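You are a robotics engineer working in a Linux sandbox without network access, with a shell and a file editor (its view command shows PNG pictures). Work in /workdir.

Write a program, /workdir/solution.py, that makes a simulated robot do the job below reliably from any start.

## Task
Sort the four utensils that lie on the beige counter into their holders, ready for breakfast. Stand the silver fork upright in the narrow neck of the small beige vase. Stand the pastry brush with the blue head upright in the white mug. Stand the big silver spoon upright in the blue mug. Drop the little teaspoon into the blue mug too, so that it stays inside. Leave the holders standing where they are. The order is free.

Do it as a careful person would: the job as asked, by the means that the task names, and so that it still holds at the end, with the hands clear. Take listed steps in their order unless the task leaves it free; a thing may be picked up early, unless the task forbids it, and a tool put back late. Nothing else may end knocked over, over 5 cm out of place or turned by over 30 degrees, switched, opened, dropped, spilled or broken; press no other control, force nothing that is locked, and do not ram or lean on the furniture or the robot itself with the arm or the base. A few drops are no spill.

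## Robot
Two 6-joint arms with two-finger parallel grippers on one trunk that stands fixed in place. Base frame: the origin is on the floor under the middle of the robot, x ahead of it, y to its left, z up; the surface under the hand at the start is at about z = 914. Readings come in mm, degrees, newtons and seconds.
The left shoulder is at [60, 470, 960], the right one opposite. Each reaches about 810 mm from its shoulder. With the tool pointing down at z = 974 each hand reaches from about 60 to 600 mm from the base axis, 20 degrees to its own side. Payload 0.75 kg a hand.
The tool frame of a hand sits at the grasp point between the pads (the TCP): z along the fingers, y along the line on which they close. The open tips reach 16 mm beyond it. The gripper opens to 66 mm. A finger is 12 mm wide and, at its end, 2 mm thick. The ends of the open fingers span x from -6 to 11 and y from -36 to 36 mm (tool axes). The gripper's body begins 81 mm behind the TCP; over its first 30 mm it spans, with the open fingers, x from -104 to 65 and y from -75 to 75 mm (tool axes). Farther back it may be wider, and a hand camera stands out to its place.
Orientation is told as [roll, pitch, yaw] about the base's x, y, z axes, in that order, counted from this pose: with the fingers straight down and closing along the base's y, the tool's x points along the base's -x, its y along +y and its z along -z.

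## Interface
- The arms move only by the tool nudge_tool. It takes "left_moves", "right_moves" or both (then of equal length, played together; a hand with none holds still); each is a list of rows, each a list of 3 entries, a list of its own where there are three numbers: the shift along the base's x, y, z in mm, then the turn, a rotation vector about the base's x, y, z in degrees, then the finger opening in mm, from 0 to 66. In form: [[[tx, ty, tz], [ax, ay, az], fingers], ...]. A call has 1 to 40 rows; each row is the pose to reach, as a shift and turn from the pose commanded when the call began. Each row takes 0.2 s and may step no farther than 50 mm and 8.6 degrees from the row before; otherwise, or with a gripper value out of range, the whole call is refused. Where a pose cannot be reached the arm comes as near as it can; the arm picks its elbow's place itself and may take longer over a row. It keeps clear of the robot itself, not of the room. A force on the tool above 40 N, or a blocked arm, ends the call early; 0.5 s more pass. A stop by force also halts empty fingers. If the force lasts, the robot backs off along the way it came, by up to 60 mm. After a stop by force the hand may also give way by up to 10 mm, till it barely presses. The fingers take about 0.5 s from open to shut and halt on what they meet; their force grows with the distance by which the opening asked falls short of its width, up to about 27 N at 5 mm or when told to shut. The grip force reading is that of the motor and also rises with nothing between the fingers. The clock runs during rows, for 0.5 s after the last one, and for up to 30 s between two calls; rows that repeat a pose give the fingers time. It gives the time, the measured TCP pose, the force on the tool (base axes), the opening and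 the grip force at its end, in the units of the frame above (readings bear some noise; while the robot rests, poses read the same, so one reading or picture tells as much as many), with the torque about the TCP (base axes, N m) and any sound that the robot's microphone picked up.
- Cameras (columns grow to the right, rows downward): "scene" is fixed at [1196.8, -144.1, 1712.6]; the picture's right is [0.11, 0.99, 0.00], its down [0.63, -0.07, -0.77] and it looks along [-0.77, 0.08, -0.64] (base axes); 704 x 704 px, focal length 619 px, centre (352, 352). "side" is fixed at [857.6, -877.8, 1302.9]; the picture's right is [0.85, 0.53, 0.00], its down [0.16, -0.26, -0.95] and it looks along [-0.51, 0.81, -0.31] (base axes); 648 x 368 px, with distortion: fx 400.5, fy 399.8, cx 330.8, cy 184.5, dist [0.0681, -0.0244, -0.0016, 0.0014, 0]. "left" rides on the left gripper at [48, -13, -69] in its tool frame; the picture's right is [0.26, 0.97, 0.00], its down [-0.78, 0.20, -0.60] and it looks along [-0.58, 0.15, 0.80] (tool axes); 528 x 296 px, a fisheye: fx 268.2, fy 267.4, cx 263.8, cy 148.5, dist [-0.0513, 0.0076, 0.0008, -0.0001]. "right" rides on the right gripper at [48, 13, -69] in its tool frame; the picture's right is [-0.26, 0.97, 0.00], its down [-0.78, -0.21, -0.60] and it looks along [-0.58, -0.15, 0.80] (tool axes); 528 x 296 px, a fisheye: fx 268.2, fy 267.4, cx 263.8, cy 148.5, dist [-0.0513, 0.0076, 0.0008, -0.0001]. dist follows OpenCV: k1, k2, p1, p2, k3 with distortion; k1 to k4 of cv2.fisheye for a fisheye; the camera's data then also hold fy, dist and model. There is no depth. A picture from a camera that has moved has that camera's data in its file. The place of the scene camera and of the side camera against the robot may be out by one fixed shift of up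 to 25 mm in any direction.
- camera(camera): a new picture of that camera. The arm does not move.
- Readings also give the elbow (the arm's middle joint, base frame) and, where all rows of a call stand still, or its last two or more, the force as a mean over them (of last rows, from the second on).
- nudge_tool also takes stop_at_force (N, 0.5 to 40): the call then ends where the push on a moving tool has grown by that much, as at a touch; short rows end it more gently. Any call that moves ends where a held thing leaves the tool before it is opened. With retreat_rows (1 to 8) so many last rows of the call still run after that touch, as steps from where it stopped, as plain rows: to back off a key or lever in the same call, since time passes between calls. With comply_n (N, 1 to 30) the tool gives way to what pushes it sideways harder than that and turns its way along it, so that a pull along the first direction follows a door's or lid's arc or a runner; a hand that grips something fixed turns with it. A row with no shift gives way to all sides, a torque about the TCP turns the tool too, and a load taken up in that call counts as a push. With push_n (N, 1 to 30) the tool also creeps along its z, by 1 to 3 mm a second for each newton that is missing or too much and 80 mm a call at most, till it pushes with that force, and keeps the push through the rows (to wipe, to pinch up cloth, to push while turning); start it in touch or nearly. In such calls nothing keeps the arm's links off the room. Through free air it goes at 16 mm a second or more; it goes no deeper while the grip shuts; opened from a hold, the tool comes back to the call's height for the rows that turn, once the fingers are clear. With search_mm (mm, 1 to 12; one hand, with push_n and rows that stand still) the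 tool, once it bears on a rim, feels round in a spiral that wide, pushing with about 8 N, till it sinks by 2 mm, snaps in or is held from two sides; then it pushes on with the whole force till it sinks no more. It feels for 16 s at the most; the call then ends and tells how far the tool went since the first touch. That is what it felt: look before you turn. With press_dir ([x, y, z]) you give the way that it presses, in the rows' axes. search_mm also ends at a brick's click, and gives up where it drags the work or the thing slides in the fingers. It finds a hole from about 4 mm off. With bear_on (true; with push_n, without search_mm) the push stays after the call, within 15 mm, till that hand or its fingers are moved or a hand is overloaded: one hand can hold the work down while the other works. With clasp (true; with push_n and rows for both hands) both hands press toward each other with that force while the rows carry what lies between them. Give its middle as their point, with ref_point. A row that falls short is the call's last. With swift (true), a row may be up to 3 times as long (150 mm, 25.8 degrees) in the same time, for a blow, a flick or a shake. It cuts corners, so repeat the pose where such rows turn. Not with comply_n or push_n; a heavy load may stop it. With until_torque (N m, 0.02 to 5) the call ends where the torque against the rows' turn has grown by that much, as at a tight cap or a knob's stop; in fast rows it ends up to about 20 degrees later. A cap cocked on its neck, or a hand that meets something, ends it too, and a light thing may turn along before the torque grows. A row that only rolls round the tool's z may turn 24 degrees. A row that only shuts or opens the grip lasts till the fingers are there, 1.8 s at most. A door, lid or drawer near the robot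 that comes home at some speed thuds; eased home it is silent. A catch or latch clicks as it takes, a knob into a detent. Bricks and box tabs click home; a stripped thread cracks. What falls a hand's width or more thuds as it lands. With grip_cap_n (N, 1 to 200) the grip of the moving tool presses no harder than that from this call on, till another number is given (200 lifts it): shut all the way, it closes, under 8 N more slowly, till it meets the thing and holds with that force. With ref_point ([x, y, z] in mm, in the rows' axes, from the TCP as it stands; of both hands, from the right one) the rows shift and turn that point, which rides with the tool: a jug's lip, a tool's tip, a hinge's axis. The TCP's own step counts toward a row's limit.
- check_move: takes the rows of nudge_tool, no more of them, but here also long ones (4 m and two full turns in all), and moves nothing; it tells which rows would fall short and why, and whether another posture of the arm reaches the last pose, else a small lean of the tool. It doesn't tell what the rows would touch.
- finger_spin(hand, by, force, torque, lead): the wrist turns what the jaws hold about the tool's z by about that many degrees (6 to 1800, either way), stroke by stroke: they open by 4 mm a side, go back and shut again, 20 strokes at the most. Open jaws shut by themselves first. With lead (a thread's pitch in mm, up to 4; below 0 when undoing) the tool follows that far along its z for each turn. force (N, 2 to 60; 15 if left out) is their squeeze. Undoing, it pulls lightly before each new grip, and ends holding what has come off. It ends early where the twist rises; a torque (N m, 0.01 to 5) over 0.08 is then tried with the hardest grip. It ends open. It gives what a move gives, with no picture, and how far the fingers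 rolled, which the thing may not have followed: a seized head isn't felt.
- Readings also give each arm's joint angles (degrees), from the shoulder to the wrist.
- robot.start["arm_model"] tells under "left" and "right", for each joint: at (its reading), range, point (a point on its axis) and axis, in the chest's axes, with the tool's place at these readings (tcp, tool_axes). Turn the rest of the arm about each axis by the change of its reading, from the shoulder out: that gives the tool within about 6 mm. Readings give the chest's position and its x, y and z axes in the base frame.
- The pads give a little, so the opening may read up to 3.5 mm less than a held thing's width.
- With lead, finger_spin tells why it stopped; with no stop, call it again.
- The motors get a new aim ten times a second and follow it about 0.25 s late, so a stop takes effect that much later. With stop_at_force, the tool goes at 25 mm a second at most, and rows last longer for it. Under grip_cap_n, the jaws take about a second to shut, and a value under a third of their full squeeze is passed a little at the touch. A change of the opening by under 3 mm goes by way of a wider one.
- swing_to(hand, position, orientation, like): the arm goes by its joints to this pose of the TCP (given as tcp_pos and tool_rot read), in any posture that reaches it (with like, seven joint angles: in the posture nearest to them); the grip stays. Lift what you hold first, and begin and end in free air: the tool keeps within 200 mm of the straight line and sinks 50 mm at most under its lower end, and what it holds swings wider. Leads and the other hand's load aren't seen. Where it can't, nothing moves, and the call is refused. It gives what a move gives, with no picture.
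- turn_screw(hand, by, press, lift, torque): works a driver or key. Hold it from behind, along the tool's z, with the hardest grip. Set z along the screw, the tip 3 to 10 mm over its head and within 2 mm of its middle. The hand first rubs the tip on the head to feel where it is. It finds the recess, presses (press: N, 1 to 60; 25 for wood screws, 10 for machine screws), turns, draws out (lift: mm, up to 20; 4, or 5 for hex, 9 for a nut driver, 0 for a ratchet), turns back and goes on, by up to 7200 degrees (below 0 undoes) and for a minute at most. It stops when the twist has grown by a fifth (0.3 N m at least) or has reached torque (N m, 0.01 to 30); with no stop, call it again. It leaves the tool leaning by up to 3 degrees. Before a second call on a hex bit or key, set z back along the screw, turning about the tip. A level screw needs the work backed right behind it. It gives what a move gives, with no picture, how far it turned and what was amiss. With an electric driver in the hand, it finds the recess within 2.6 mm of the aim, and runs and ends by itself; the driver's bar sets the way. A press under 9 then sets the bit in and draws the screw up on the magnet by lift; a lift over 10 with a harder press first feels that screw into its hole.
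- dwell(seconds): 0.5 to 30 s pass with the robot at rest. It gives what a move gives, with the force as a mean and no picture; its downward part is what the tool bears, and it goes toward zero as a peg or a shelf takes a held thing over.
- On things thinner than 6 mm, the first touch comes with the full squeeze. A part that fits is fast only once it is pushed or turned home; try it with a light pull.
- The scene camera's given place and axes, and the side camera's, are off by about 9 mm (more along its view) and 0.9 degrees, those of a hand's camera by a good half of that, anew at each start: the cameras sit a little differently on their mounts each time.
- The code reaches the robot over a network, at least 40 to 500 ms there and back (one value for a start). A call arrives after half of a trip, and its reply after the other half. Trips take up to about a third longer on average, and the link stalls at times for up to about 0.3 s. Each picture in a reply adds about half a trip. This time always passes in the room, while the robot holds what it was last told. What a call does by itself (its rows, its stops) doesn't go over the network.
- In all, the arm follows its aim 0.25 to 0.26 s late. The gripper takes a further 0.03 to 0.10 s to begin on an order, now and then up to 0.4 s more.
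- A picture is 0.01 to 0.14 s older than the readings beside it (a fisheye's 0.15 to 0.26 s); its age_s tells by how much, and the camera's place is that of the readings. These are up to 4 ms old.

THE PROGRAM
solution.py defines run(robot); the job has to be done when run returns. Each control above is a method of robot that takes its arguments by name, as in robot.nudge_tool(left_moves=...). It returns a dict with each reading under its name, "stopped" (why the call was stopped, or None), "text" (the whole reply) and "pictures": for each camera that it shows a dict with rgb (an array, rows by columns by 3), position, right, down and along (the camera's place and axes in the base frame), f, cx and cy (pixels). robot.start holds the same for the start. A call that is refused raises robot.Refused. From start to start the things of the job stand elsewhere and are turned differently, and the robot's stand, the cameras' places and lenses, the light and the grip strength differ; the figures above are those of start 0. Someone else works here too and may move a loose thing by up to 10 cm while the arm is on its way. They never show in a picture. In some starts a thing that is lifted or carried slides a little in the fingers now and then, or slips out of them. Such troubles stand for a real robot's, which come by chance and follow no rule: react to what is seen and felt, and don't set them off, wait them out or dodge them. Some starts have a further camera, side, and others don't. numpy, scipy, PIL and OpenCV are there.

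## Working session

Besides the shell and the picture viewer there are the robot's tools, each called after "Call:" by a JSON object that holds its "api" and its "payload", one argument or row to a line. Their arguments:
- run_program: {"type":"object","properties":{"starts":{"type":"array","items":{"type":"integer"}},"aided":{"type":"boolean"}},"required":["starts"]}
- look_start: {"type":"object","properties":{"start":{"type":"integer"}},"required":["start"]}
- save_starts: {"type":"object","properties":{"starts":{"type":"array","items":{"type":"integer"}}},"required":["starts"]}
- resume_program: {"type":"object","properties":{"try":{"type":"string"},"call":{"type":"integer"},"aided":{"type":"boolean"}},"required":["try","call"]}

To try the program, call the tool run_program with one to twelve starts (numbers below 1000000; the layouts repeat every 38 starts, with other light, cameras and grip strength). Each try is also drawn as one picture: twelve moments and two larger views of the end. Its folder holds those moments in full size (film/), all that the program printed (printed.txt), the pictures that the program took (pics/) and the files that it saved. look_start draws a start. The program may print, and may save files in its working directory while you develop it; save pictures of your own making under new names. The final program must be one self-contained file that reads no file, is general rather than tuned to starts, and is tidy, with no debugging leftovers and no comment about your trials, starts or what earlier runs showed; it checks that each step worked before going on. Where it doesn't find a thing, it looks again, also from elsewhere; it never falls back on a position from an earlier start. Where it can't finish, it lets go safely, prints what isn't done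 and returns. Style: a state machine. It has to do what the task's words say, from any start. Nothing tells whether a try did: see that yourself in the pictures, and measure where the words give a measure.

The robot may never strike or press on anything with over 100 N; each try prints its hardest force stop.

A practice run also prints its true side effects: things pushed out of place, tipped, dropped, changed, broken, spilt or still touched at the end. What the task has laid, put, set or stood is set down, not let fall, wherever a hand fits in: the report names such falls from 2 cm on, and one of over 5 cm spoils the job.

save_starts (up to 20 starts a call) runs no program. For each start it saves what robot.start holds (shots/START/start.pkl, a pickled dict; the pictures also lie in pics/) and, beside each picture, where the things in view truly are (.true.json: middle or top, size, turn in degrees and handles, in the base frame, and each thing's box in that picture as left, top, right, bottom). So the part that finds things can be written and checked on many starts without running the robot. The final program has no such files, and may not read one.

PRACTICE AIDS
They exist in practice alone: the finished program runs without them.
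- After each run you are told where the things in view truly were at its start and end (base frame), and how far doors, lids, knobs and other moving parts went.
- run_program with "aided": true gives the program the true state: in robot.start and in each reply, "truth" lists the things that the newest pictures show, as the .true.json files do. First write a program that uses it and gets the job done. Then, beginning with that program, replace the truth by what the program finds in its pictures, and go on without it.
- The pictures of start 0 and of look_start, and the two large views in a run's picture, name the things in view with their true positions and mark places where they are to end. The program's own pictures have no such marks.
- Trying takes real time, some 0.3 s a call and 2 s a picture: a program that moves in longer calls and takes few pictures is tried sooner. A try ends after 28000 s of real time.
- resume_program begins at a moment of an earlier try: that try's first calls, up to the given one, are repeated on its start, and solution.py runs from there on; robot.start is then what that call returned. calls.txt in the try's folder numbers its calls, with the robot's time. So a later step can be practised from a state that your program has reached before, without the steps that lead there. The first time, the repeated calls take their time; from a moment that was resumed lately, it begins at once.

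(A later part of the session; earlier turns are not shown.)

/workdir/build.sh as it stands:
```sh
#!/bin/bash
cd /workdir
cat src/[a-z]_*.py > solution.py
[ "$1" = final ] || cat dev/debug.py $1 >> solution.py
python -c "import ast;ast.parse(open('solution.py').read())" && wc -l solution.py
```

```bash
cd /workdir; ./build.sh final; awk 'length>120' solution.py; cp solution.py tmp/final_024.py; rm -rf tmp/src_024; cp -r src tmp/src_024; sed -n 1,540p solution.py
```

```text
1986 solution.py
"""Sorts four utensils from the counter into their holders.

The arms and cameras are first calibrated against the counter's grain. Holders and utensils are found by fitting their
outlines to the pictures. Each utensil is picked by its neck (or handed over, or laid down anew, where one arm can't
do it all), lined up over its holder under the other hand's camera, lowered to the floor and let go.
The class Job at the end is the state machine.
"""
import itertools
from collections import Counter, namedtuple
from dataclasses import dataclass, field, replace

import cv2
import numpy as np
from scipy.optimize import least_squares
from scipy.sparse.csgraph import dijkstra
from scipy.spatial.distance import cdist
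from scipy.spatial.transform import Rotation

# Lengths are in mm and angles in degrees, in the robot's base frame.
COUNTER = 914.0
UP = np.array([0.0, 0.0, 1.0])
HANDS = ("left", "right")
OTHER = {"left": "right", "right": "left"}
SIDE = {"left": 1.0, "right": -1.0}


# ------------------------------------------------------------------ geometry

def sind(a):
    return np.sin(np.radians(a))


def cosd(a):
    return np.cos(np.radians(a))


def norm(v):
    return np.linalg.norm(v, axis=-1)


def unit(v):
    v = np.asarray(v, float)
    return v / (norm(v)[..., None] + 1e-12)


def wrap(a):
    return (a + 180.0) % 360.0 - 180.0


def heading(a):
    """Level unit vector(s) at the angle a from the base's x."""
    a = np.asarray(a, float)
    return np.stack([cosd(a), sind(a), np.zeros_like(a)], -1)


def bearing(v):
    return np.degrees(np.arctan2(v[..., 1], v[..., 0]))


def about(axis, a):
    """Rotation matrix (or a stack of them) about the axis 0, 1 or 2."""
    a = np.asarray(a, float)
    i, j = (axis + 1) % 3, (axis + 2) % 3
    m = np.zeros(a.shape + (3, 3))
    m[..., axis, axis] = 1.0
    m[..., i, i] = m[..., j, j] = cosd(a)
    m[..., j, i] = sind(a)
    m[..., i, j] = -sind(a)
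    return m


def choices(*options):
    """All combinations, one row for each kind of option."""
    return np.array(list(itertools.product(*options)), float).T


def turn(vector):
    return Rotation.from_rotvec(vector, degrees=True).as_matrix()


def turn_vector(matrix):
    return Rotation.from_matrix(matrix).as_rotvec(degrees=True)


def frame(z, x_hint):
    """Axes (as columns) with the given z, and x as near to the hint as can be."""
    z = unit(z)
    y = unit(np.cross(z, x_hint))
    return np.stack([np.cross(y, z), y, np.broadcast_to(z, y.shape)], -1)


class Pose:
    """A place p and axes R, or stacks of them."""

    def __init__(self, p, R):
        self.p, self.R = np.asarray(p, float), np.asarray(R, float)

    def __matmul__(self, other):
        return Pose(self.p + (self.R @ other.p[..., None])[..., 0], self.R @ other.R)

    def __getitem__(self, index):
        return Pose(self.p[index], self.R[index])

    def spread(self):
        """With one more stack axis, so that each pose meets all of another stack."""
        return Pose(self.p[..., None, :], self.R[..., None, :, :])

    def inverse(self):
        back = np.swapaxes(self.R, -1, -2)
        return Pose(-(back @ self.p[..., None])[..., 0], back)

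    def apply(self, points):
        return np.asarray(points, float) @ np.swapaxes(self.R, -1, -2) + self.p[..., None, :]

    def point(self, local):
        return self.p + self.R @ np.asarray(local, float)

    def distance(self, other):
        """How far two poses are apart; a degree counts as a mm."""
        return norm(self.p - other.p) + norm(turn_vector(self.R @ other.R.T))

    def shifted(self, shift):
        return Pose(self.p + shift, self.R)

    def adjusted(self, change):
        """Shifted by change[:3] and turned about its own place by change[3:]."""
        return Pose(self.p + change[:3], turn(change[3:]) @ self.R)


# ---------------------------------------------------------------- kinematics

TOOL_DOWN = np.diag([-1.0, 1.0, -1.0])
TOOL_IN_LINK = np.array([[0.0, 0.0, 1.0], [0.0, 1.0, 0.0], [-1.0, 0.0, 0.0]])
UPPER_ARM = np.array([60.0, 0.0, 300.0])
FOREARM = 300.0
WRIST_TO_TCP = 200.0
SHOULDER = {hand: np.array([60.0, 470.0 * SIDE[hand], 960.0]) for hand in HANDS}


def arm_joints(hand, q):
    """Elbow, wrist and the forearm's axes for joint angles q (waist first)."""
    waist = about(2, q[..., 0])
    elbow = SHOULDER[hand] + waist @ about(1, q[..., 1]) @ UPPER_ARM
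    forearm = waist @ about(1, q[..., 1] + q[..., 2] - 90.0)
    return elbow, elbow + FOREARM * forearm[..., 0], forearm


def forward(hand, q):
    _, wrist, forearm = arm_joints(hand, q)
    R = forearm @ about(0, q[..., 3]) @ about(1, q[..., 4]) @ about(0, q[..., 5]) @ TOOL_IN_LINK
    return Pose(wrist + WRIST_TO_TCP * R[..., 2], R)


def inverse(hand, pose):
    """Joint angles with the wrist bent the positive way; out of reach, the arm is straight."""
    w = pose.p - WRIST_TO_TCP * pose.R[..., 2] - SHOULDER[hand]
    upper, span = norm(UPPER_ARM), norm(w)
    crank = np.degrees(np.arctan2(UPPER_ARM[0], UPPER_ARM[2]))

    def corner(a, b, opposite):
        return np.degrees(np.arccos(np.clip((a * a + b * b - opposite ** 2) / (2 * a * b), -1, 1)))

    waist = bearing(w)
    shoulder = np.degrees(np.arctan2(norm(w[..., :2]), w[..., 2])) - corner(upper, span, FOREARM) - crank
    elbow = 180.0 - corner(upper, FOREARM, span) + crank
    forearm = about(2, waist) @ about(1, shoulder + elbow - 90.0)
    W = np.swapaxes(forearm, -1, -2) @ pose.R @ TOOL_IN_LINK.T
    wrist = np.degrees([np.arctan2(W[..., 1, 0], -W[..., 2, 0]),
                        np.arccos(np.clip(W[..., 0, 0], -1, 1)),
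                        np.arctan2(W[..., 0, 1], W[..., 0, 2])])
    return np.stack([waist, shoulder, elbow, *wrist], -1)


def read_pose(reply, hand):
    R = Rotation.from_euler("xyz", reply[f"{hand}_tool_rot"], degrees=True).as_matrix()
    return Pose(reply[f"{hand}_tcp_pos"], R @ TOOL_DOWN)


# ------------------------------------------------------------------- cameras

class View:
    """One picture with the lens and the pose of its camera."""

    def __init__(self, name, picture):
        self.name = name
        self.rgb = np.ascontiguousarray(picture["rgb"])
        axes = np.column_stack([picture["right"], picture["down"], picture["along"]])
        self.stated = Pose(picture["position"], Rotation.from_matrix(axes).as_matrix())
        self.pose = self.stated
        self.focal = np.array([picture["f"], picture.get("fy", picture["f"])], float)
        self.centre = np.array([picture["cx"], picture["cy"]], float) - 0.5
        self.fisheye = picture["dist"] if picture.get("model") == "fisheye" else None
        self.joints = None
        self.robot = np.zeros((0, 4))
        self.cache = {}

    def stretch(self, angle):
        return np.polyval([*self.fisheye[::-1], 1.0], angle * angle)

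    def project(self, points, pose=None):
        pose = pose or self.pose
        v = (np.asarray(points, float) - pose.p) @ pose.R
        if self.fisheye is None:
            flat = v[..., :2] / np.maximum(v[..., 2:], 1e-3)
        else:
            radius = np.hypot(v[..., 0], v[..., 1]) + 1e-9
            angle = np.arctan2(radius, v[..., 2])
            flat = v[..., :2] * (angle * self.stretch(np.minimum(angle, 1.5)) / radius)[..., None]
        return flat * self.focal + self.centre

    def rays(self, pixels):
        """Unit rays in the camera's own axes."""
        flat = (np.asarray(pixels, float) - self.centre) / self.focal
        if self.fisheye is None:
            return unit(np.concatenate([flat, np.ones_like(flat[..., :1])], -1))
        angle = radius = norm(flat)[..., None] + 1e-9
        for _ in range(8):
            angle = radius / self.stretch(angle)
        return np.concatenate([flat * np.sin(angle) / radius, np.cos(angle)], -1)


def hit_level(pose, rays, height=COUNTER):
    d = rays @ pose.R.T
    return pose.p + d * ((height - pose.p[2]) / np.minimum(d[..., 2:], -1e-3))


def sample(image, pixels, how=cv2.INTER_LINEAR):
    """Image values at pixel places of any shape; zero outside the picture."""
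    flat = np.clip(pixels.reshape(-1, 2), -1e4, 1e4).astype(np.float32)
    count = len(flat)
    flat = np.resize(flat, (-(-count // 512), 512, 2))
    values = cv2.remap(image, flat, None, how)
    return values.reshape((-1,) + image.shape[2:])[:count].reshape(pixels.shape[:-1] + image.shape[2:])


def blur(image, sigma):
    return cv2.GaussianBlur(image, (0, 0), sigma)


def grow(mask, radius):
    disc = cv2.getStructuringElement(cv2.MORPH_ELLIPSE, (2 * radius + 1,) * 2)
    return cv2.dilate(mask.astype(np.uint8), disc) > 0


class Chart:
    """A level grid over the counter, on which pictures are laid out as if seen from above."""

    def __init__(self, step, low=(220.0, -780.0), high=(940.0, 780.0)):
        self.step, self.low = step, np.array(low, float)
        axes = [np.arange(a, b, step) for a, b in zip(low, high)]
        self.xy = np.stack(np.meshgrid(*axes, indexing="ij"), -1)
        self.shape = self.xy.shape[:2]

    def points(self, height=COUNTER):
        return np.concatenate([self.xy, np.full(self.shape + (1,), height)], -1)


# --------------------------------------------------------------- calibration

SPECKLE_CHART = Chart(1.25)
PATCH = 20
SCENE_DOUBT = [20.0, 20.0, 20.0, 1.0, 1.0, 1.0]
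JOINT_DOUBT = [1.5, 0.5, 0.5, 4.0, 3.0, 4.0]
MOUNT_DOUBT = [5.0, 5.0, 5.0, 0.5, 0.5, 0.5]
Posture = namedtuple("Posture", "name joints")


def speckle(view, pose):
    """The counter's fine grain as the view shows it from above, and where it shows it."""
    rgb = view.rgb.astype(np.float32)
    light = rgb.mean(2)
    plain = (light > 0.55 * np.percentile(light, 80)) & (rgb.min(2) < 250) & (rgb[..., 2] > 0.45 * rgb[..., 0])
    plain = ~grow(~np.pad(plain, 1), 2)[1:-1, 1:-1]
    points = SPECKLE_CHART.points()
    pixels = view.project(points, pose)
    smear = norm(points - pose.p) ** 2 / abs(pose.p[2] - COUNTER) / view.focal[0]
    mask = (sample(plain.astype(np.uint8), pixels, cv2.INTER_NEAREST) * (smear < 3.5)).astype(np.float32)
    grey = sample(np.log(rgb + 8) @ np.float32([0.2, 0.35, 0.45]), pixels, cv2.INTER_CUBIC)

    def smooth(image, sigma):
        return blur(image * mask, sigma) / (blur(mask, sigma) + 1e-4)

    grain = smooth(grey, 0.9) - smooth(grey, 3.0)
    grain /= np.sqrt(smooth(grain * grain, 8.0)) + 1e-3
    return np.clip(grain, -2.5, 2.5) * mask, mask


def match_patches(seen, reference, reach):
    """Where patches of one grain map lie in another: two arrays of counter places."""
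    (grain, mask), (known, known_mask) = seen, reference
    cover = cv2.blur(mask * known_mask, (2 * PATCH, 2 * PATCH))
    pairs = []
    for i, j in itertools.product(*(range(PATCH, n - PATCH, 24) for n in grain.shape)):
        if cover[i, j] < 0.6:
            continue
        top, left = max(0, i - PATCH - reach), max(0, j - PATCH - reach)
        fit = cv2.matchTemplate(known[top:i + PATCH + reach, left:j + PATCH + reach],
                                grain[i - PATCH:i + PATCH, j - PATCH:j + PATCH], cv2.TM_CCORR)
        a, b = np.unravel_index(fit.argmax(), fit.shape)
        if 0 < a < fit.shape[0] - 1 and 0 < b < fit.shape[1] - 1 and fit[a, b] > 0.2 * 4 * PATCH ** 2:
            di, dj = ((lo - hi) / (2 * (lo - 2 * mid + hi) - 1e-6)
                      for lo, mid, hi in (fit[a - 1:a + 2, b], fit[a, b - 1:b + 2]))
            pairs.append([[i, j], [top + PATCH + a + di, left + PATCH + b + dj]])
    pairs = SPECKLE_CHART.low + SPECKLE_CHART.step * np.reshape(pairs, (-1, 2, 2))
    return pairs[:, 0], pairs[:, 1]


def on_counter(xy):
    return np.concatenate([xy, np.full(xy.shape[:-1] + (1,), COUNTER)], -1)


class Calibration:
    """Errors of the joints, of the hand cameras' mounts and of the scene camera's pose.

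    They are fitted so that the counter's grain lies at the same places in all pictures.
    """

    def __init__(self, start):
        self.doubt = np.array(SCENE_DOUBT + 2 * (JOINT_DOUBT + MOUNT_DOUBT))
        self.errors = np.zeros(len(self.doubt))
        self.mount = {hand: read_pose(start, hand).inverse() @ View(hand, start["pictures"][hand]).stated
                      for hand in HANDS}
        self.scene = self.reference = self.reference_pose = None
        self.ties = []

    def arm_errors(self, hand, errors=None):
        """The joints' offsets and the mount's error."""
        return (self.errors if errors is None else errors)[6:].reshape(2, 2, 6)[HANDS.index(hand)]

    def offsets(self, hand):
        return self.arm_errors(hand)[0]

    def camera_on_tool(self, hand, errors=None):
        return self.mount[hand].adjusted(self.arm_errors(hand, errors)[1])

    def camera_pose(self, view, errors=None):
        errors = self.errors if errors is None else errors
        if view.name not in HANDS:
            return view.stated.adjusted(errors[:6])
        q = view.joints + self.arm_errors(view.name, errors)[0]
        return forward(view.name, q) @ self.camera_on_tool(view.name, errors)

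    def set_reference(self, scene):
        self.scene, self.reference_pose = scene, self.camera_pose(scene)
        self.reference = speckle(scene, self.reference_pose)

    def register(self, view, reaches):
        """Pairs of rays, of a hand's view and of the scene camera, that meet on the counter."""
        guess = pose = self.camera_pose(view)
        for reach in reaches:
            here, there = match_patches(speckle(view, pose), self.reference, reach)
            if len(here) < 6:
                return None
            _, agree = cv2.estimateAffine2D(here.astype(np.float32), there.astype(np.float32),
                                            ransacReprojThreshold=3.0, maxIters=5000)
            agree = agree.ravel() > 0
            rays, there = unit(on_counter(here[agree]) - pose.p) @ pose.R, on_counter(there[agree])

            def misfit(change):
                miss = hit_level(guess.adjusted(change), rays) - there
                return np.r_[miss[:, :2].ravel(), change / [30, 30, 30, 5, 5, 5]]

            begin = np.r_[pose.p - guess.p, turn_vector(pose.R @ guess.R.T)]
            pose = guess.adjusted(least_squares(misfit, begin, loss="soft_l1").x)
        good = norm(hit_level(pose, rays) - there) < 1.5
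        if good.sum() < 12:
            return None
        return rays[good], unit(there[good] - self.reference_pose.p) @ self.reference_pose.R

    def learn(self, view):
        """Take a hand camera's picture into the fit; False if it shows too little counter."""
        pairs = self.register(view, (48, 10, 4))
        if pairs is None:
            return False
        keep = np.linspace(0, len(pairs[0]) - 1, min(len(pairs[0]), 30)).astype(int)
        self.ties.append((Posture(view.name, view.joints), pairs[0][keep], pairs[1][keep]))

        def misfit(errors):
            scene = self.camera_pose(self.scene, errors)
            miss = np.concatenate([hit_level(self.camera_pose(seen, errors), rays) - hit_level(scene, scene_rays)
                                   for seen, rays, scene_rays in self.ties])[:, :2].ravel() / 1.5
            return np.r_[miss / (1 + (miss / 2) ** 2) ** 0.25, errors / self.doubt]

        self.errors = least_squares(misfit, self.errors, method="lm", x_scale=self.doubt, max_nfev=300).x
        self.set_reference(self.scene)
        return True


# -------------------------------------------------------------------- shapes

def ring(radius, height=0.0, count=24):
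    return radius * heading(np.linspace(0, 360, count + 1)) + height * UP


def pieces(line, step):
    """Cuts a line of points into even pieces: their two ends, as an array (2, n, 3)."""
    run = np.r_[0, np.cumsum(norm(np.diff(line, axis=0)))]
    cuts = np.linspace(0, run[-1], max(2, round(run[-1] / step) + 1))
    points = np.stack([np.interp(cuts, run, line[:, k]) for k in range(3)], -1)
    return np.stack([points[:-1], points[1:]])


class Holder:
    """A round thing that stands on the counter.

    Its rim has the radii `lips`, its profile lists (height, radius), and posts (radius, height) enclose it.
    Inside, it has a floor of some thickness, and `depth` above that floor it is `bore` in radius.
    """

    def __init__(self, height, lips, profile, posts, floor=0.0, depth=0.0, bore=0.0):
        self.height, self.lips, self.posts = height, lips, posts
        self.floor, self.depth, self.bore = floor, depth, bore
        self.profile = np.array(profile, float)
        self.radius = self.profile[:, 1].max()
        self.rim = np.concatenate([pieces(ring(radius, self.height, 48), 7.0) for radius in lips], 1)
        self.body = np.concatenate([ring(radius, height) for height, radius in profile])

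    def outline(self, view, place):
        """Pieces of the rim and of the body's silhouette, about the foot's middle."""
        hull = cv2.convexHull(view.project(place + self.body).astype(np.float32), returnPoints=False).ravel()
        sides = pieces(self.body[np.r_[hull, hull[0]]], 7.0)
        return np.concatenate([self.rim, sides[:, sides[..., 2].max(0) < self.profile[-1, 0] - 1]], 1)


class Utensil:
    """A flat thing with its foot (the end that goes in first) at the origin, its length along x and its face toward z.

    Its sections list (distance from the foot, half width, height when it lies face up, depth of the bowl).
    It is held at the distance `neck`, and can rest on the counter rolled about its length by one of `rests`.
    Its stances in the holder list (lean, roll, cost), see `leaning`.
    """

    def __init__(self, sections, thickness, neck, rests, holder, stances):
        self.sections, self.thickness, self.rests = np.array(sections, float), thickness, np.array(rests, float)
        self.neck, self.holder, self.stances = neck, holder, stances
        s, width, height, belly = self.sections.T
        self.length, edge = s[-1], np.c_[s, width, height]
        self.edge = pieces(np.concatenate([edge, edge[::-1] * [1, -1, 1], edge[:1]]), 6.0)
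        self.belly = np.interp(self.edge[..., 0], s, belly)
        self.skin = np.concatenate([self.edge[0], self.spine(s) - belly[:, None] * UP])
        stations = np.linspace(5, self.length - 8, 14)
        self.balls = np.c_[self.spine(stations), np.clip(self.half_width(stations), 5, 16)]

    def spine(self, s):
        s = np.asarray(s, float)
        return np.stack([s, np.zeros_like(s), np.interp(s, self.sections[:, 0], self.sections[:, 2])], -1)

    def half_width(self, s):
        return np.interp(s, self.sections[:, 0], self.sections[:, 1])

    def outline(self, view, pose):
        """Pieces of the silhouette, in the utensil's own axes."""
        _, aside, up = (view.pose.p - pose.point(self.spine(self.length / 2))) @ pose.R
        s, y, z = np.moveaxis(self.edge, -1, 0)
        lift = -np.sign(y.sum(0) * aside * up)
        wide, deep = abs(y * up) + 1e-6, self.belly * abs(aside) * (lift < 0)
        both = np.hypot(wide, deep)
        return np.stack([s, y * wide / both, z + lift * self.thickness / 2 - self.belly * deep / both], -1)


FORK = np.array([(0, 3, 1.5, 0), (5, 5.3, 1.5, 0), (25, 5.3, 1.8, 0), (60, 4, 6, 0), (95, 2.4, 11.5, 0),
                 (112, 2.7, 12.5, 0), (123, 5.5, 11, 0), (134, 10.5, 7.5, 0), (147, 12.5, 3, 0), (161, 12.5, 3, 0),
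                 (178, 12, 10, 0), (195, 11, 21, 0)])
BRUSH = np.array([(0, 3, 4, 0), (3, 7, 4, 0), (9, 8.2, 4, 0), (60, 7.3, 4.5, 0), (90, 7.7, 4.5, 0), (120, 9.5, 4.5, 0),
                  (147, 13, 5, 0), (147.1, 17, 5.5, 0), (206, 17.5, 5.5, 0)])
SPOON = np.array([(0, 3.3, 14.5, 0), (6, 11, 14.5, 5), (17, 16.5, 14, 10), (32, 19.3, 13.5, 12), (46, 17, 13.5, 10),
                  (55, 12, 14.5, 6), (61, 4.7, 15.5, 1), (68, 2.5, 18, 0), (89, 2.4, 15.5, 0), (129, 4.2, 7, 0),
                  (164, 5, 1.8, 0), (184, 5.5, 1.5, 0), (189, 2.5, 1.5, 0)])
UTENSILS = {
    "fork": Utensil(FORK, 2.5, 106.0, (0, 180, 100, -100), "vase", [(7, 0, 0), (7, 180, 0.5), (7, 90, 2), (7, 270, 2)]),
    "brush": Utensil(BRUSH, 8.0, 124.0, (0, 90), "white mug", [(7, 0, 0), (7, 180, 0), (7, 90, 0.5), (7, 270, 0.5)]),
    "spoon": Utensil(SPOON, 2.5, 130.0, (0, 180), "blue mug", [(14, 0, 0), (9, 180, 10)]),
    "teaspoon": Utensil(0.74 * SPOON, 2.0, 103.0, (0, 180), "blue mug",
                        [(15, 0, 0), (13, 90, 1), (13, 180, 1), (13, 270, 1)]),
}
MUG = Holder(95.0, (34.5, 38.0), [(0, 34), (5, 37.5), (95, 38)], [(39, 95)], 6.0, 89.0, 34.0)
HANDLE = np.array([(46, 0, 80, 9), (62, 0, 75, 9), (70, 0, 58, 9), (66, 0, 40, 9), (50, 0, 24, 9)], float)
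HOLDERS = {
    "timer": Holder(50.0, (30.0,), [(0, 27), (5, 30), (50, 30)], [(32, 63)]),
    "blue mug": MUG,
    "white mug": MUG,
    "vase": Holder(91.0, (17.0, 19.0), [(0, 20), (8, 26.5), (17, 30), (27, 31.3), (42, 28), (58, 22), (70, 16)],
                   [(31, 55), (20, 91)], 4.5, 72.0, 12.5),
}


def leaning(name, place, stance, gap=0.0, rise=0.0):
    """Poses of a utensil that leans in its holder, `gap` from the wall and with its foot `rise` over the floor.

    A stance is (azimuth of the lean, lean, roll); at a roll of 0 the utensil's face is toward the wall.
    """
    shape = UTENSILS[name]
    holder, (azimuth, lean, roll) = HOLDERS[shape.holder], stance[:3]
    foot = shape.spine(0.0)
    R = about(1, lean) @ about(2, roll) @ frame(shape.spine(holder.depth) - foot, UP).T
    out, aside, up = np.moveaxis((shape.skin - foot) @ np.swapaxes(R, -1, -2), -1, 0)
    wall = np.sqrt(np.maximum(holder.bore ** 2 - aside ** 2, 0)) + 2 * np.maximum(up - max(holder.depth - rise, 30), 0)
    shift = (wall - out).min(-1) - shape.thickness / 2 - gap
    R = about(2, azimuth) @ R
    return Pose(place + (holder.floor + rise) * UP + shift[..., None] * heading(azimuth) - R @ foot, R)


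# The robot as balls (x, y, z, radius) in the tool's axes; a finger's y counts from its pad.
FINGER = np.array([(0, 1, 12, 4)] + [(side * x, y, z, radius) for side in (-1, 1) for x, y, z, radius in
                                     [(4, 3, 2, 5), (8, 6, -12, 7), (12, 9, -30, 10), (17, 12, -55, 14)]], float)
PALM = np.array([(x, y, -93, 16) for x in (-9, 9) for y in range(-62, 63, 31)]
                + [(55, 0, -85, 21), (36, 0, -97, 14), (-100, 0, -118, 28), (-78, 0, -130, 28), (-45, 0, -125, 24),
                   (0, 0, -128, 38), (0, 0, -165, 42), (0, 0, -200, 42)], float)
LINK_STEPS = np.linspace(0.0, 0.85, 6)[:, None]


def hand_balls(opening):
    finger = FINGER + [0, opening / 2, 0, 0]
    return np.concatenate([finger, finger * [1, -1, 1, 1], PALM])


def placed(pose, balls):
    centres = pose.apply(balls[:, :3])
    return np.concatenate([centres, np.broadcast_to(balls[:, 3:], centres.shape[:-1] + (1,))], -1)


def arm_balls(hand, q):
    elbow, wrist, _ = arm_joints(hand, q)
    elbow, wrist = elbow[..., None, :], wrist[..., None, :]
    centres = np.concatenate([elbow + LINK_STEPS * (wrist - elbow),
                              elbow + LINK_STEPS[1:] * (SHOULDER[hand] - elbow)], -2)
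    return np.concatenate([centres, np.full(centres.shape[:-1] + (1,), 38.0)], -1)


def robot_balls(hand, q, balls_on_tool):
    return np.concatenate([placed(forward(hand, q), balls_on_tool), arm_balls(hand, q)], -2)


# --------------------------------------------------------------------- sight

LIGHT_AND_TINT = np.float32([[0.33, -1.0], [0.34, 0.0], [0.33, 1.0]])
CHANCE = 0.15
STEPS = np.array(list(itertools.product(np.linspace(-1, 1, 5), repeat=3)))
```

```bash
cd /workdir; sed -n 540,900p solution.py
```

```text
def edge_field(rgb, sigma, mask=None):
    """Doubled direction of the picture's edges; about 1 long on a clear edge of any contrast."""
    layers = blur(np.log(rgb.astype(np.float32) + 25) @ LIGHT_AND_TINT, sigma)
    slope = cv2.Scharr(layers, -1, 1, 0) + 1j * cv2.Scharr(layers, -1, 0, 1)
    doubled, power = (slope ** 2).sum(2), (abs(slope) ** 2).sum(2)
    grain = np.median(power if mask is None else power[mask])
    doubled = doubled / (blur(power, 2.5 * sigma) + 6 * grain + 1e-6)
    return np.dstack([doubled.real, doubled.imag]).astype(np.float32)


def own_fingers(view):
    light = view.rgb.max(2)
    dark = (light < 0.45 * np.percentile(light, 90)) & (view.rgb[..., 2] < 1.35 * view.rgb[..., 0] + 8.0)
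    dark = grow(~grow(~dark, 4), 4)
    _, parts = cv2.connectedComponents(dark.astype(np.uint8))
    return grow(np.isin(parts, parts[-1]) & dark, 4)


def cover(view, solids):
    """How far each pixel sees before the robot or one of the convex solids is in the way."""
    if "cover" not in view.cache:
        depth = np.full(view.rgb.shape[:2], 1e4, np.float32)
        far = norm(view.robot[:, :3] - view.pose.p)
        for k in np.argsort(-far):
            if (view.robot[k, :3] - view.pose.p) @ view.pose.R[:, 2] > 0.3 * far[k]:
                radius = (view.robot[k, 3] + 3) / far[k] * view.focal[0] + 2
                cv2.circle(depth, view.project(view.robot[k, :3]).astype(int).tolist(), int(radius),
                           float(far[k] - view.robot[k, 3] / 2), -1)
        if view.name in HANDS:
            depth[own_fingers(view)] = 0
        depth[:3] = depth[-3:] = depth[:, :3] = depth[:, -3:] = 0
        view.cache["cover"] = depth
    depth = view.cache["cover"].copy()
    for solid in solids:
        if ((solid - view.pose.p) @ view.pose.R[:, 2]).min() > 0:
            patch = np.zeros(depth.shape, np.uint8)
            cv2.fillConvexPoly(patch, cv2.convexHull(view.project(solid).round().astype(np.int32)), 1)
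            patch = grow(patch, 2)
            depth[patch] = np.minimum(depth[patch], norm(solid - view.pose.p).min() - 20)
    return depth


def is_blue(rgb):
    return rgb[..., 2] > 1.15 * rgb[..., 0] + 4.0


def is_red(rgb):
    return (rgb[..., 0] > 1.7 * rgb[..., 1]) & (rgb[..., 2] > 0.6 * rgb[..., 1])


@dataclass
class Sighting:
    pose: Pose
    quality: float
    seen: float
    values: np.ndarray = None


class Evidence:
    """What some views tell about a thing that is near the given pose.

    If the thing may be in a holder, `mouth` gives the middle and the radius of that holder's opening.
    """

    def __init__(self, views, outline, pose, solids, mouth=None):
        self.parts, self.mouth = [], mouth
        for view in views:
            ends, depth = outline(view, pose), cover(view, solids)
            middles = pose.apply(ends.mean(0))
            far = norm(middles - view.pose.p)
            if (sample(depth, view.project(middles), cv2.INTER_NEAREST) > far).mean() > 0.1:
                self.parts.append((view, ends, depth, far))

    def through_mouth(self, view, points):
        """Whether the points are above the rim, or seen through the opening."""
        middle, radius = self.mouth
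        depth, sight = middle[2] - points[..., 2:], view.pose.p - points
        crossing = points + sight * depth / np.maximum(sight[..., 2:], 1.0)
        return (depth[..., 0] < 0) | ((norm(crossing - middle) < radius) & (depth[..., 0] < 2 * radius))

    def measure(self, poses, slack):
        """For each pose: how well edges run along its outline, and how much of that is in sight."""
        agreement = seen = np.zeros(len(poses.p))
        for view, ends, depth, far in self.parts:
            pixel = far.mean() / view.focal[0]
            sigma = max(0.7, round(slack / pixel * 2) / 2)
            if sigma not in view.cache:
                view.cache[sigma] = edge_field(view.rgb, sigma)
            first, last = view.project(poses.apply(ends[0])), view.project(poses.apply(ends[1]))
            u, v = np.moveaxis(unit(last - first), -1, 0)
            edges = sample(view.cache[sigma], (first + last) / 2)
            along = np.tanh(edges[..., 0] * (v * v - u * u) - edges[..., 1] * 2 * u * v)
            shown = (sample(depth, (first + last) / 2, cv2.INTER_NEAREST) > far) * 1.5 / (0.3 + pixel)
            if self.mouth:
                shown *= self.through_mouth(view, poses.apply(ends.mean(0)))
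            agreement, seen = agreement + (along * shown).mean(1), seen + shown.mean(1)
        return agreement, seen

    def scores(self, poses, slack):
        agreement, seen = self.measure(poses, slack)
        return agreement - CHANCE * seen

    def climb(self, pose_of, start, spans):
        """Refines parameters, three at a time, as far as the views give a reason to; and tells what is then seen."""
        values, blocks = start, []
        for first in range(0, len(spans), 3):
            blocks.append(np.unique(STEPS @ np.eye(3, len(spans), first), axis=0) * spans)
        for scale, slack in ((1.0, 2.5), (0.5, 1.5), (0.25, 1.0), (0.1, 1.0)):
            for steps in blocks:
                trials = values + scale * steps
                scores = self.scores(pose_of(trials), slack) - 0.01 * norm((trials - start) / spans) ** 2
                values = trials[scores.argmax()]
        agreement, seen = self.measure(pose_of(values[None]), 1.0)
        return Sighting(pose_of(values), agreement[0] / (seen[0] + 0.1), seen[0], values)

    def search(self, pose_of, trials, spans, expected, doubt=np.inf):
        """Refines what is expected and the most promising of many trials; those must be clearly better to win."""
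        def surprise(values):
            return 0.02 * norm((values - expected) / doubt) ** 2

        found, scores = [self.climb(pose_of, expected, spans)], self.scores(pose_of(trials), 2.5) - surprise(trials)
        for _ in range(5):
            start = trials[scores.argmax()]
            found.append(self.climb(pose_of, start, spans))
            scores[abs((trials - start) / spans).max(1) < 1.6] = -np.inf
        weights = np.array([(one.quality - CHANCE) * one.seen - surprise(one.values) for one in found])
        return found[weights.argmax() if weights.max() > 1.25 * weights[0] + 0.08 else 0]

    def share(self, test, points):
        """The part of these points' sightings whose colour passes the test; a middling one if they are hidden."""
        passed, seen = 0.1, 0.3
        for view, _, depth, _ in self.parts:
            pixels = view.project(points(view))
            shown = sample(depth, pixels, cv2.INTER_NEAREST) > norm(points(view) - view.pose.p)
            passed, seen = passed + (shown & test(sample(view.rgb, pixels))).sum(), seen + shown.sum()
        return passed / seen


def from_above(views, chart, height, solids, feature):
    """A feature of all views, laid together on a level plane; steep and near views count most."""
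    points = chart.points(COUNTER + height)
    total, weights = np.zeros((2,) + chart.shape + (1,), np.float32)
    for view in views:
        pixels, far = view.project(points), norm(points - view.pose.p)
        shown = sample(cover(view, solids), pixels, cv2.INTER_NEAREST) > far
        if shown.sum() > 200:
            steep = (view.pose.p[2] - points[..., 2]) / far
            weight = (shown * steep ** 2 / (0.5 + far / view.focal[0]))[..., None].astype(np.float32)
            total, weights = total + weight * feature(view, pixels, shown), weights + weight
    return total / (weights + 0.03)


def level_edges(view, pixels, shown):
    return np.tanh(edge_field(sample(view.rgb, pixels), 0.8, shown))


def level_stains(view, pixels, shown):
    """How much darker or greyer than the counter around it each place is, away from the counter's edges."""
    rgb = sample(blur(view.rgb, 0.8), pixels)
    usual = np.median(rgb[shown], axis=0).astype(np.uint8)
    around = cv2.medianBlur(np.where(shown[..., None], rgb, usual), 31)
    light, tint = np.moveaxis(np.log((rgb + 25.0) / (around + 25.0)) @ LIGHT_AND_TINT, -1, 0)
    stains = np.clip(np.maximum(-2.5 * light, 0) + np.maximum(3 * tint, -tint) - 0.15, 0, 1)
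    return (stains * ~grow((around < 0.55 * usual).any(2), 4))[..., None].astype(np.float32)


def rim_kernel(shape, step):
    size = int(max(shape.lips) / step) + 4
    x, y = np.mgrid[-size:size + 1, -size:size + 1] * step + 1e-6
    band = sum(np.exp(-((np.hypot(x, y) - radius) / 2.0) ** 2) for radius in shape.lips) / (x * x + y * y)
    return np.dstack([band * (y * y - x * x), band * 2 * x * y]).astype(np.float32)


def stain_kernel(shape, step, yaw):
    size = int(shape.length / 2 / step) + 7
    x, y = np.mgrid[-size:size + 1, -size:size + 1] * step
    s, aside = x * cosd(yaw) + y * sind(yaw) + shape.length / 2, abs(y * cosd(yaw) - x * sind(yaw))
    outside = np.maximum(aside - shape.half_width(s), abs(s - shape.length / 2) - shape.length / 2)
    weight = 1 / (5 + shape.half_width(s))
    inner, margin = np.clip(1 - outside / 3, 0, 1) * weight, ((outside > 6) & (outside < 18)) * weight
    return (inner / inner.sum() - margin / margin.sum())[..., None].astype(np.float32)


def likely_places(image, chart, kernels, count):
    """The (x, y, yaw) at which the kernels, given by their yaw, answer best."""
    yaws, places = np.array(list(kernels)), []
    scores = np.array([sum(cv2.filter2D(image[..., k], -1, kernel[..., k], borderType=cv2.BORDER_CONSTANT)
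                           for k in range(kernel.shape[2])) for kernel in kernels.values()])
    for _ in range(count):
        k, i, j = np.unravel_index(scores.argmax(), scores.shape)
        places.append(np.array([*chart.xy[i, j], yaws[k]]))
        offset = chart.points(0.0) - [*chart.xy[i, j], 0.0]
        in_line = (norm(offset) <= 100) & (norm(np.cross(offset, heading(yaws[k]))) <= 15) & (len(yaws) > 1)
        scores[abs(wrap(yaws - yaws[k])) < 45] *= (norm(offset) > 25) & ~in_line
    return places


def counter_edge(scene):
    """The x at which the counter begins."""
    chart = Chart(3.0, (150.0, -500.0), (700.0, 500.0))
    rgb = sample(scene.rgb, scene.project(chart.points())).astype(np.float32)
    usual = np.median(rgb[-60:][rgb[-60:].max(2) > 0], axis=0)
    pale = (rgb > 0.62 * usual).all(2).mean(1)
    return chart.xy[3 + np.argmax(pale[6:] - pale[:-6]), 0, 0]


def upright_at(xy):
    return Pose(on_counter(xy), np.broadcast_to(np.eye(3), xy.shape[:-1] + (3, 3)))


def fit_holder(name, views, xy, solids):
    shape = HOLDERS[name]
    evidence = Evidence(views, lambda view, pose: shape.outline(view, pose.p), upright_at(xy), solids)
    found = evidence.climb(upright_at, xy, [6.0, 6.0])
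    place = found.pose.p

    def wall(view):
        facing = heading(bearing(view.pose.p - place) + np.linspace(-50, 50, 5))
        return place + np.concatenate([shape.radius * facing + height * UP for height in (25, 45, 65)])

    if name == "timer":
        found.quality *= min(1.0, 2 * evidence.share(is_red, lambda view: place + ring(20, 58, 8)))
    else:
        blue = min(1.0, 3 * evidence.share(is_blue, wall))
        found.quality *= blue if name == "blue mug" else 1 - blue
    return found


def find_holder(name, views, chart, solids):
    shape = HOLDERS[name]
    edges = from_above(views, chart, shape.height, solids, level_edges)
    places = likely_places(edges, chart, {0: rim_kernel(shape, chart.step)}, 4)
    return max((fit_holder(name, views, place[:2], solids) for place in places), key=lambda found: found.quality)


def find_handle(views, place, solids):
    """The direction in which a mug's handle points."""
    arcs = [HANDLE[:, :3] + [0, aside, 0] + out * unit(HANDLE[:, :3] - [40, 0, 52])
            for aside, out in ((-6, 0), (6, 0), (0, -5), (0, 5))]
    ends = np.concatenate([pieces(arc, 8.0) for arc in arcs], 1)
    yaws = np.arange(0.0, 360.0, 4.0)
    whole = np.concatenate([ends @ about(2, yaw).T for yaw in (0, 90, 180, 270)], 1)
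    evidence = Evidence(views, lambda view, pose: whole, upright_at(place[:2]), solids)
    evidence.parts = [(view, ends, depth, np.full(ends.shape[1], far.max())) for view, _, depth, far in evidence.parts]
    return yaws[evidence.scores(Pose(np.tile(place, (len(yaws), 1)), about(2, yaws)), 1.5).argmax()]


def lying_at(shape, roll):
    """Poses of a utensil that rests on the counter with this roll, from (x, y, yaw) of its middle."""
    rest = Pose([-shape.length / 2, 0, 0], about(0, roll))
    if roll:
        tilted = Pose(np.zeros(3), about(1, np.linspace(-12, 12, 97))) @ rest
        depths = shape.thickness / 2 * abs(cosd(roll)) - tilted.apply(shape.skin)[..., 2].min(1)
        rest = tilted[depths.argmin()].shifted(depths.min() * UP)
    return lambda place: Pose(on_counter(place[..., :2]), about(2, place[..., 2])) @ rest


def nearest_rest(shape, axes):
    return shape.rests[np.argmax(axes[2, 1] * sind(shape.rests) + axes[2, 2] * cosd(shape.rests))]


def place_of(name, lying):
    return np.r_[lying.point([UTENSILS[name].length / 2, 0, 0])[:2], bearing(lying.R[:, 0])]


def fit_lying(name, views, place, solids, roll):
    shape = UTENSILS[name]
    lying, axes = lying_at(shape, roll), about(2, place[2])
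    evidence = Evidence(views, shape.outline, lying(place), solids)
    found = evidence.climb(lambda change: lying(place + change @ axes.T), np.zeros(3), [12.0, 6.0, 4.0])
    head = found.pose.apply(shape.spine(shape.length * np.linspace(0.77, 0.95, 8)))
    blue = min(1.0, 2 * evidence.share(is_blue, lambda view: head))
    found.quality *= 0.5 + 0.5 * blue if name == "brush" else 1 - 0.3 * blue
    return found


def overlap(name, pose, other, other_pose):
    """Whether two utensils would lie along each other."""
    apart = cdist(pose.apply(UTENSILS[name].balls[:, :3]), other_pose.apply(UTENSILS[other].balls[:, :3]))
    return (apart.min(1) < 14).mean() > 0.35


def find_lying(names, views, chart, solids, known, tumbled):
    """The utensils' likeliest poses, apart from each other and from those known; the tumbled needn't be face up."""
    stains, options = from_above(views, chart, 8.0, solids, level_stains), []
    for name in names:
        kernels = {yaw: stain_kernel(UTENSILS[name], chart.step, yaw) for yaw in range(0, 360, 6)}
        rolls = UTENSILS[name].rests if name in tumbled else [0.0]
        found = [max((fit_lying(name, views, place, solids, roll) for roll in rolls), key=lambda one: one.quality)
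                 for place in likely_places(stains, chart, kernels, 8)]
        free = [one for one in found if not any(overlap(name, one.pose, *other) for other in known.items())]
        nowhere = Sighting(Pose(len(options) * 1e3 * UP, np.eye(3)), 0.0, 0.0)
        options.append([(name, one) for one in [*free, nowhere]])
    clashes = {(id(a), id(b)) for first, second in itertools.combinations(options, 2)
               for a, b in itertools.product(first, second) if overlap(a[0], a[1].pose, b[0], b[1].pose)}
    return dict(max(itertools.product(*options), key=lambda chosen: sum(one.quality for _, one in chosen)
                    - sum((id(a), id(b)) in clashes for a, b in itertools.combinations(chosen, 2))))


def mouth_of(name, place):
    holder = HOLDERS[UTENSILS[name].holder]
    return place + holder.height * UP, holder.lips[0] - 2


def between_pads(name, held):
    """The point of a held utensil's spine at which the pads grip it, in the tool's axes."""
    spine = held.apply(UTENSILS[name].spine(np.arange(UTENSILS[name].length)))
    return spine[norm((spine - [0.0, 0.0, 8.0]) * [1.0, 0.0, 0.3]).argmin()]


def fit_held(name, views, tool, held, place, solids):
    """The utensil's pose in the tool's axes, where it may have slid and swung between the pads."""
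    closing, along, pivot = np.array([0.0, 1.0, 0.0]), unit(held.R[:, 0] * [1, 0, 1]), between_pads(name, held)
    across = np.cross(along, closing)

    def pose_of(change):
        aside, skew, roll, slide, shift, swing = np.moveaxis(change[..., None], -2, 0)
        turned = Pose(pivot + aside * closing, turn(swing * closing) @ turn(skew * across + roll * along))
        return tool @ turned @ Pose(held.p - pivot + slide * along + shift * across, held.R)

    evidence = Evidence(views, UTENSILS[name].outline, tool @ held, solids, mouth_of(name, place))
    trials = choices((-3, 0, 3), (0,), (0,), np.arange(-24, 25, 6), np.arange(-6, 7, 3), np.arange(-44, 45, 2)).T
    found = evidence.search(pose_of, trials, [3.0, 2.0, 8.0, 5.0, 3.0, 2.0], np.zeros(6), [5, 4, 20, 10, 5, 15])
    return replace(found, pose=tool.inverse() @ found.pose)


def rolled(name, held, roll):
    """A held utensil's pose, turned about its length between the pads; turned on edge, they press its spine flat."""
    pivot = Pose(between_pads(name, held), np.eye(3))
    behind, ahead = UTENSILS[name].spine(held.inverse().point(pivot.p)[0] + np.array([-6.0, 6.0]))
    axis = held.R @ unit((ahead - behind) * [1, 0, abs(sind(roll))])
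    return pivot.adjusted(np.r_[0, 0, 0, roll * axis]) @ pivot.inverse() @ held


def fit_standing(name, views, place, solids, stance):
    """The pose of a utensil that stands in its holder, where it was last in the given stance."""
    shape, holder = UTENSILS[name], HOLDERS[UTENSILS[name].holder]
    evidence = Evidence(views, shape.outline, leaning(name, place, stance), solids, mouth_of(name, place))
    most = np.degrees(np.arctan((holder.bore + holder.radius - 5) / holder.depth)) + 3
    trials = choices(np.arange(0, 360, 6), np.arange(2, most, 2), np.arange(0, 360, 45)).T
    return evidence.search(lambda trial: leaning(name, place, np.moveaxis(trial, -1, 0)),
                           trials, [6.0, 2.0, 25.0], stance[:3])


# ------------------------------------------------------------------ planning

LOWEST = np.array([-100.0, -60.0, 26.0, -166.0, 17.0, -166.0])
HIGHEST = np.array([100.0, 66.0, 150.0, 166.0, 118.0, 166.0])
HOME = np.array([0.0, -19.0, 91.0, 0.0, 108.0, 0.0])
TRUNK = (0.0, 0.0, 40.0, 2000.0)
WIDE, AJAR = 66.0, 46.0
NEVER = 1e6
CHANCES = np.random.default_rng(0)


class Halted(Exception):
    """A move could not be made, or ended early."""


@dataclass
```

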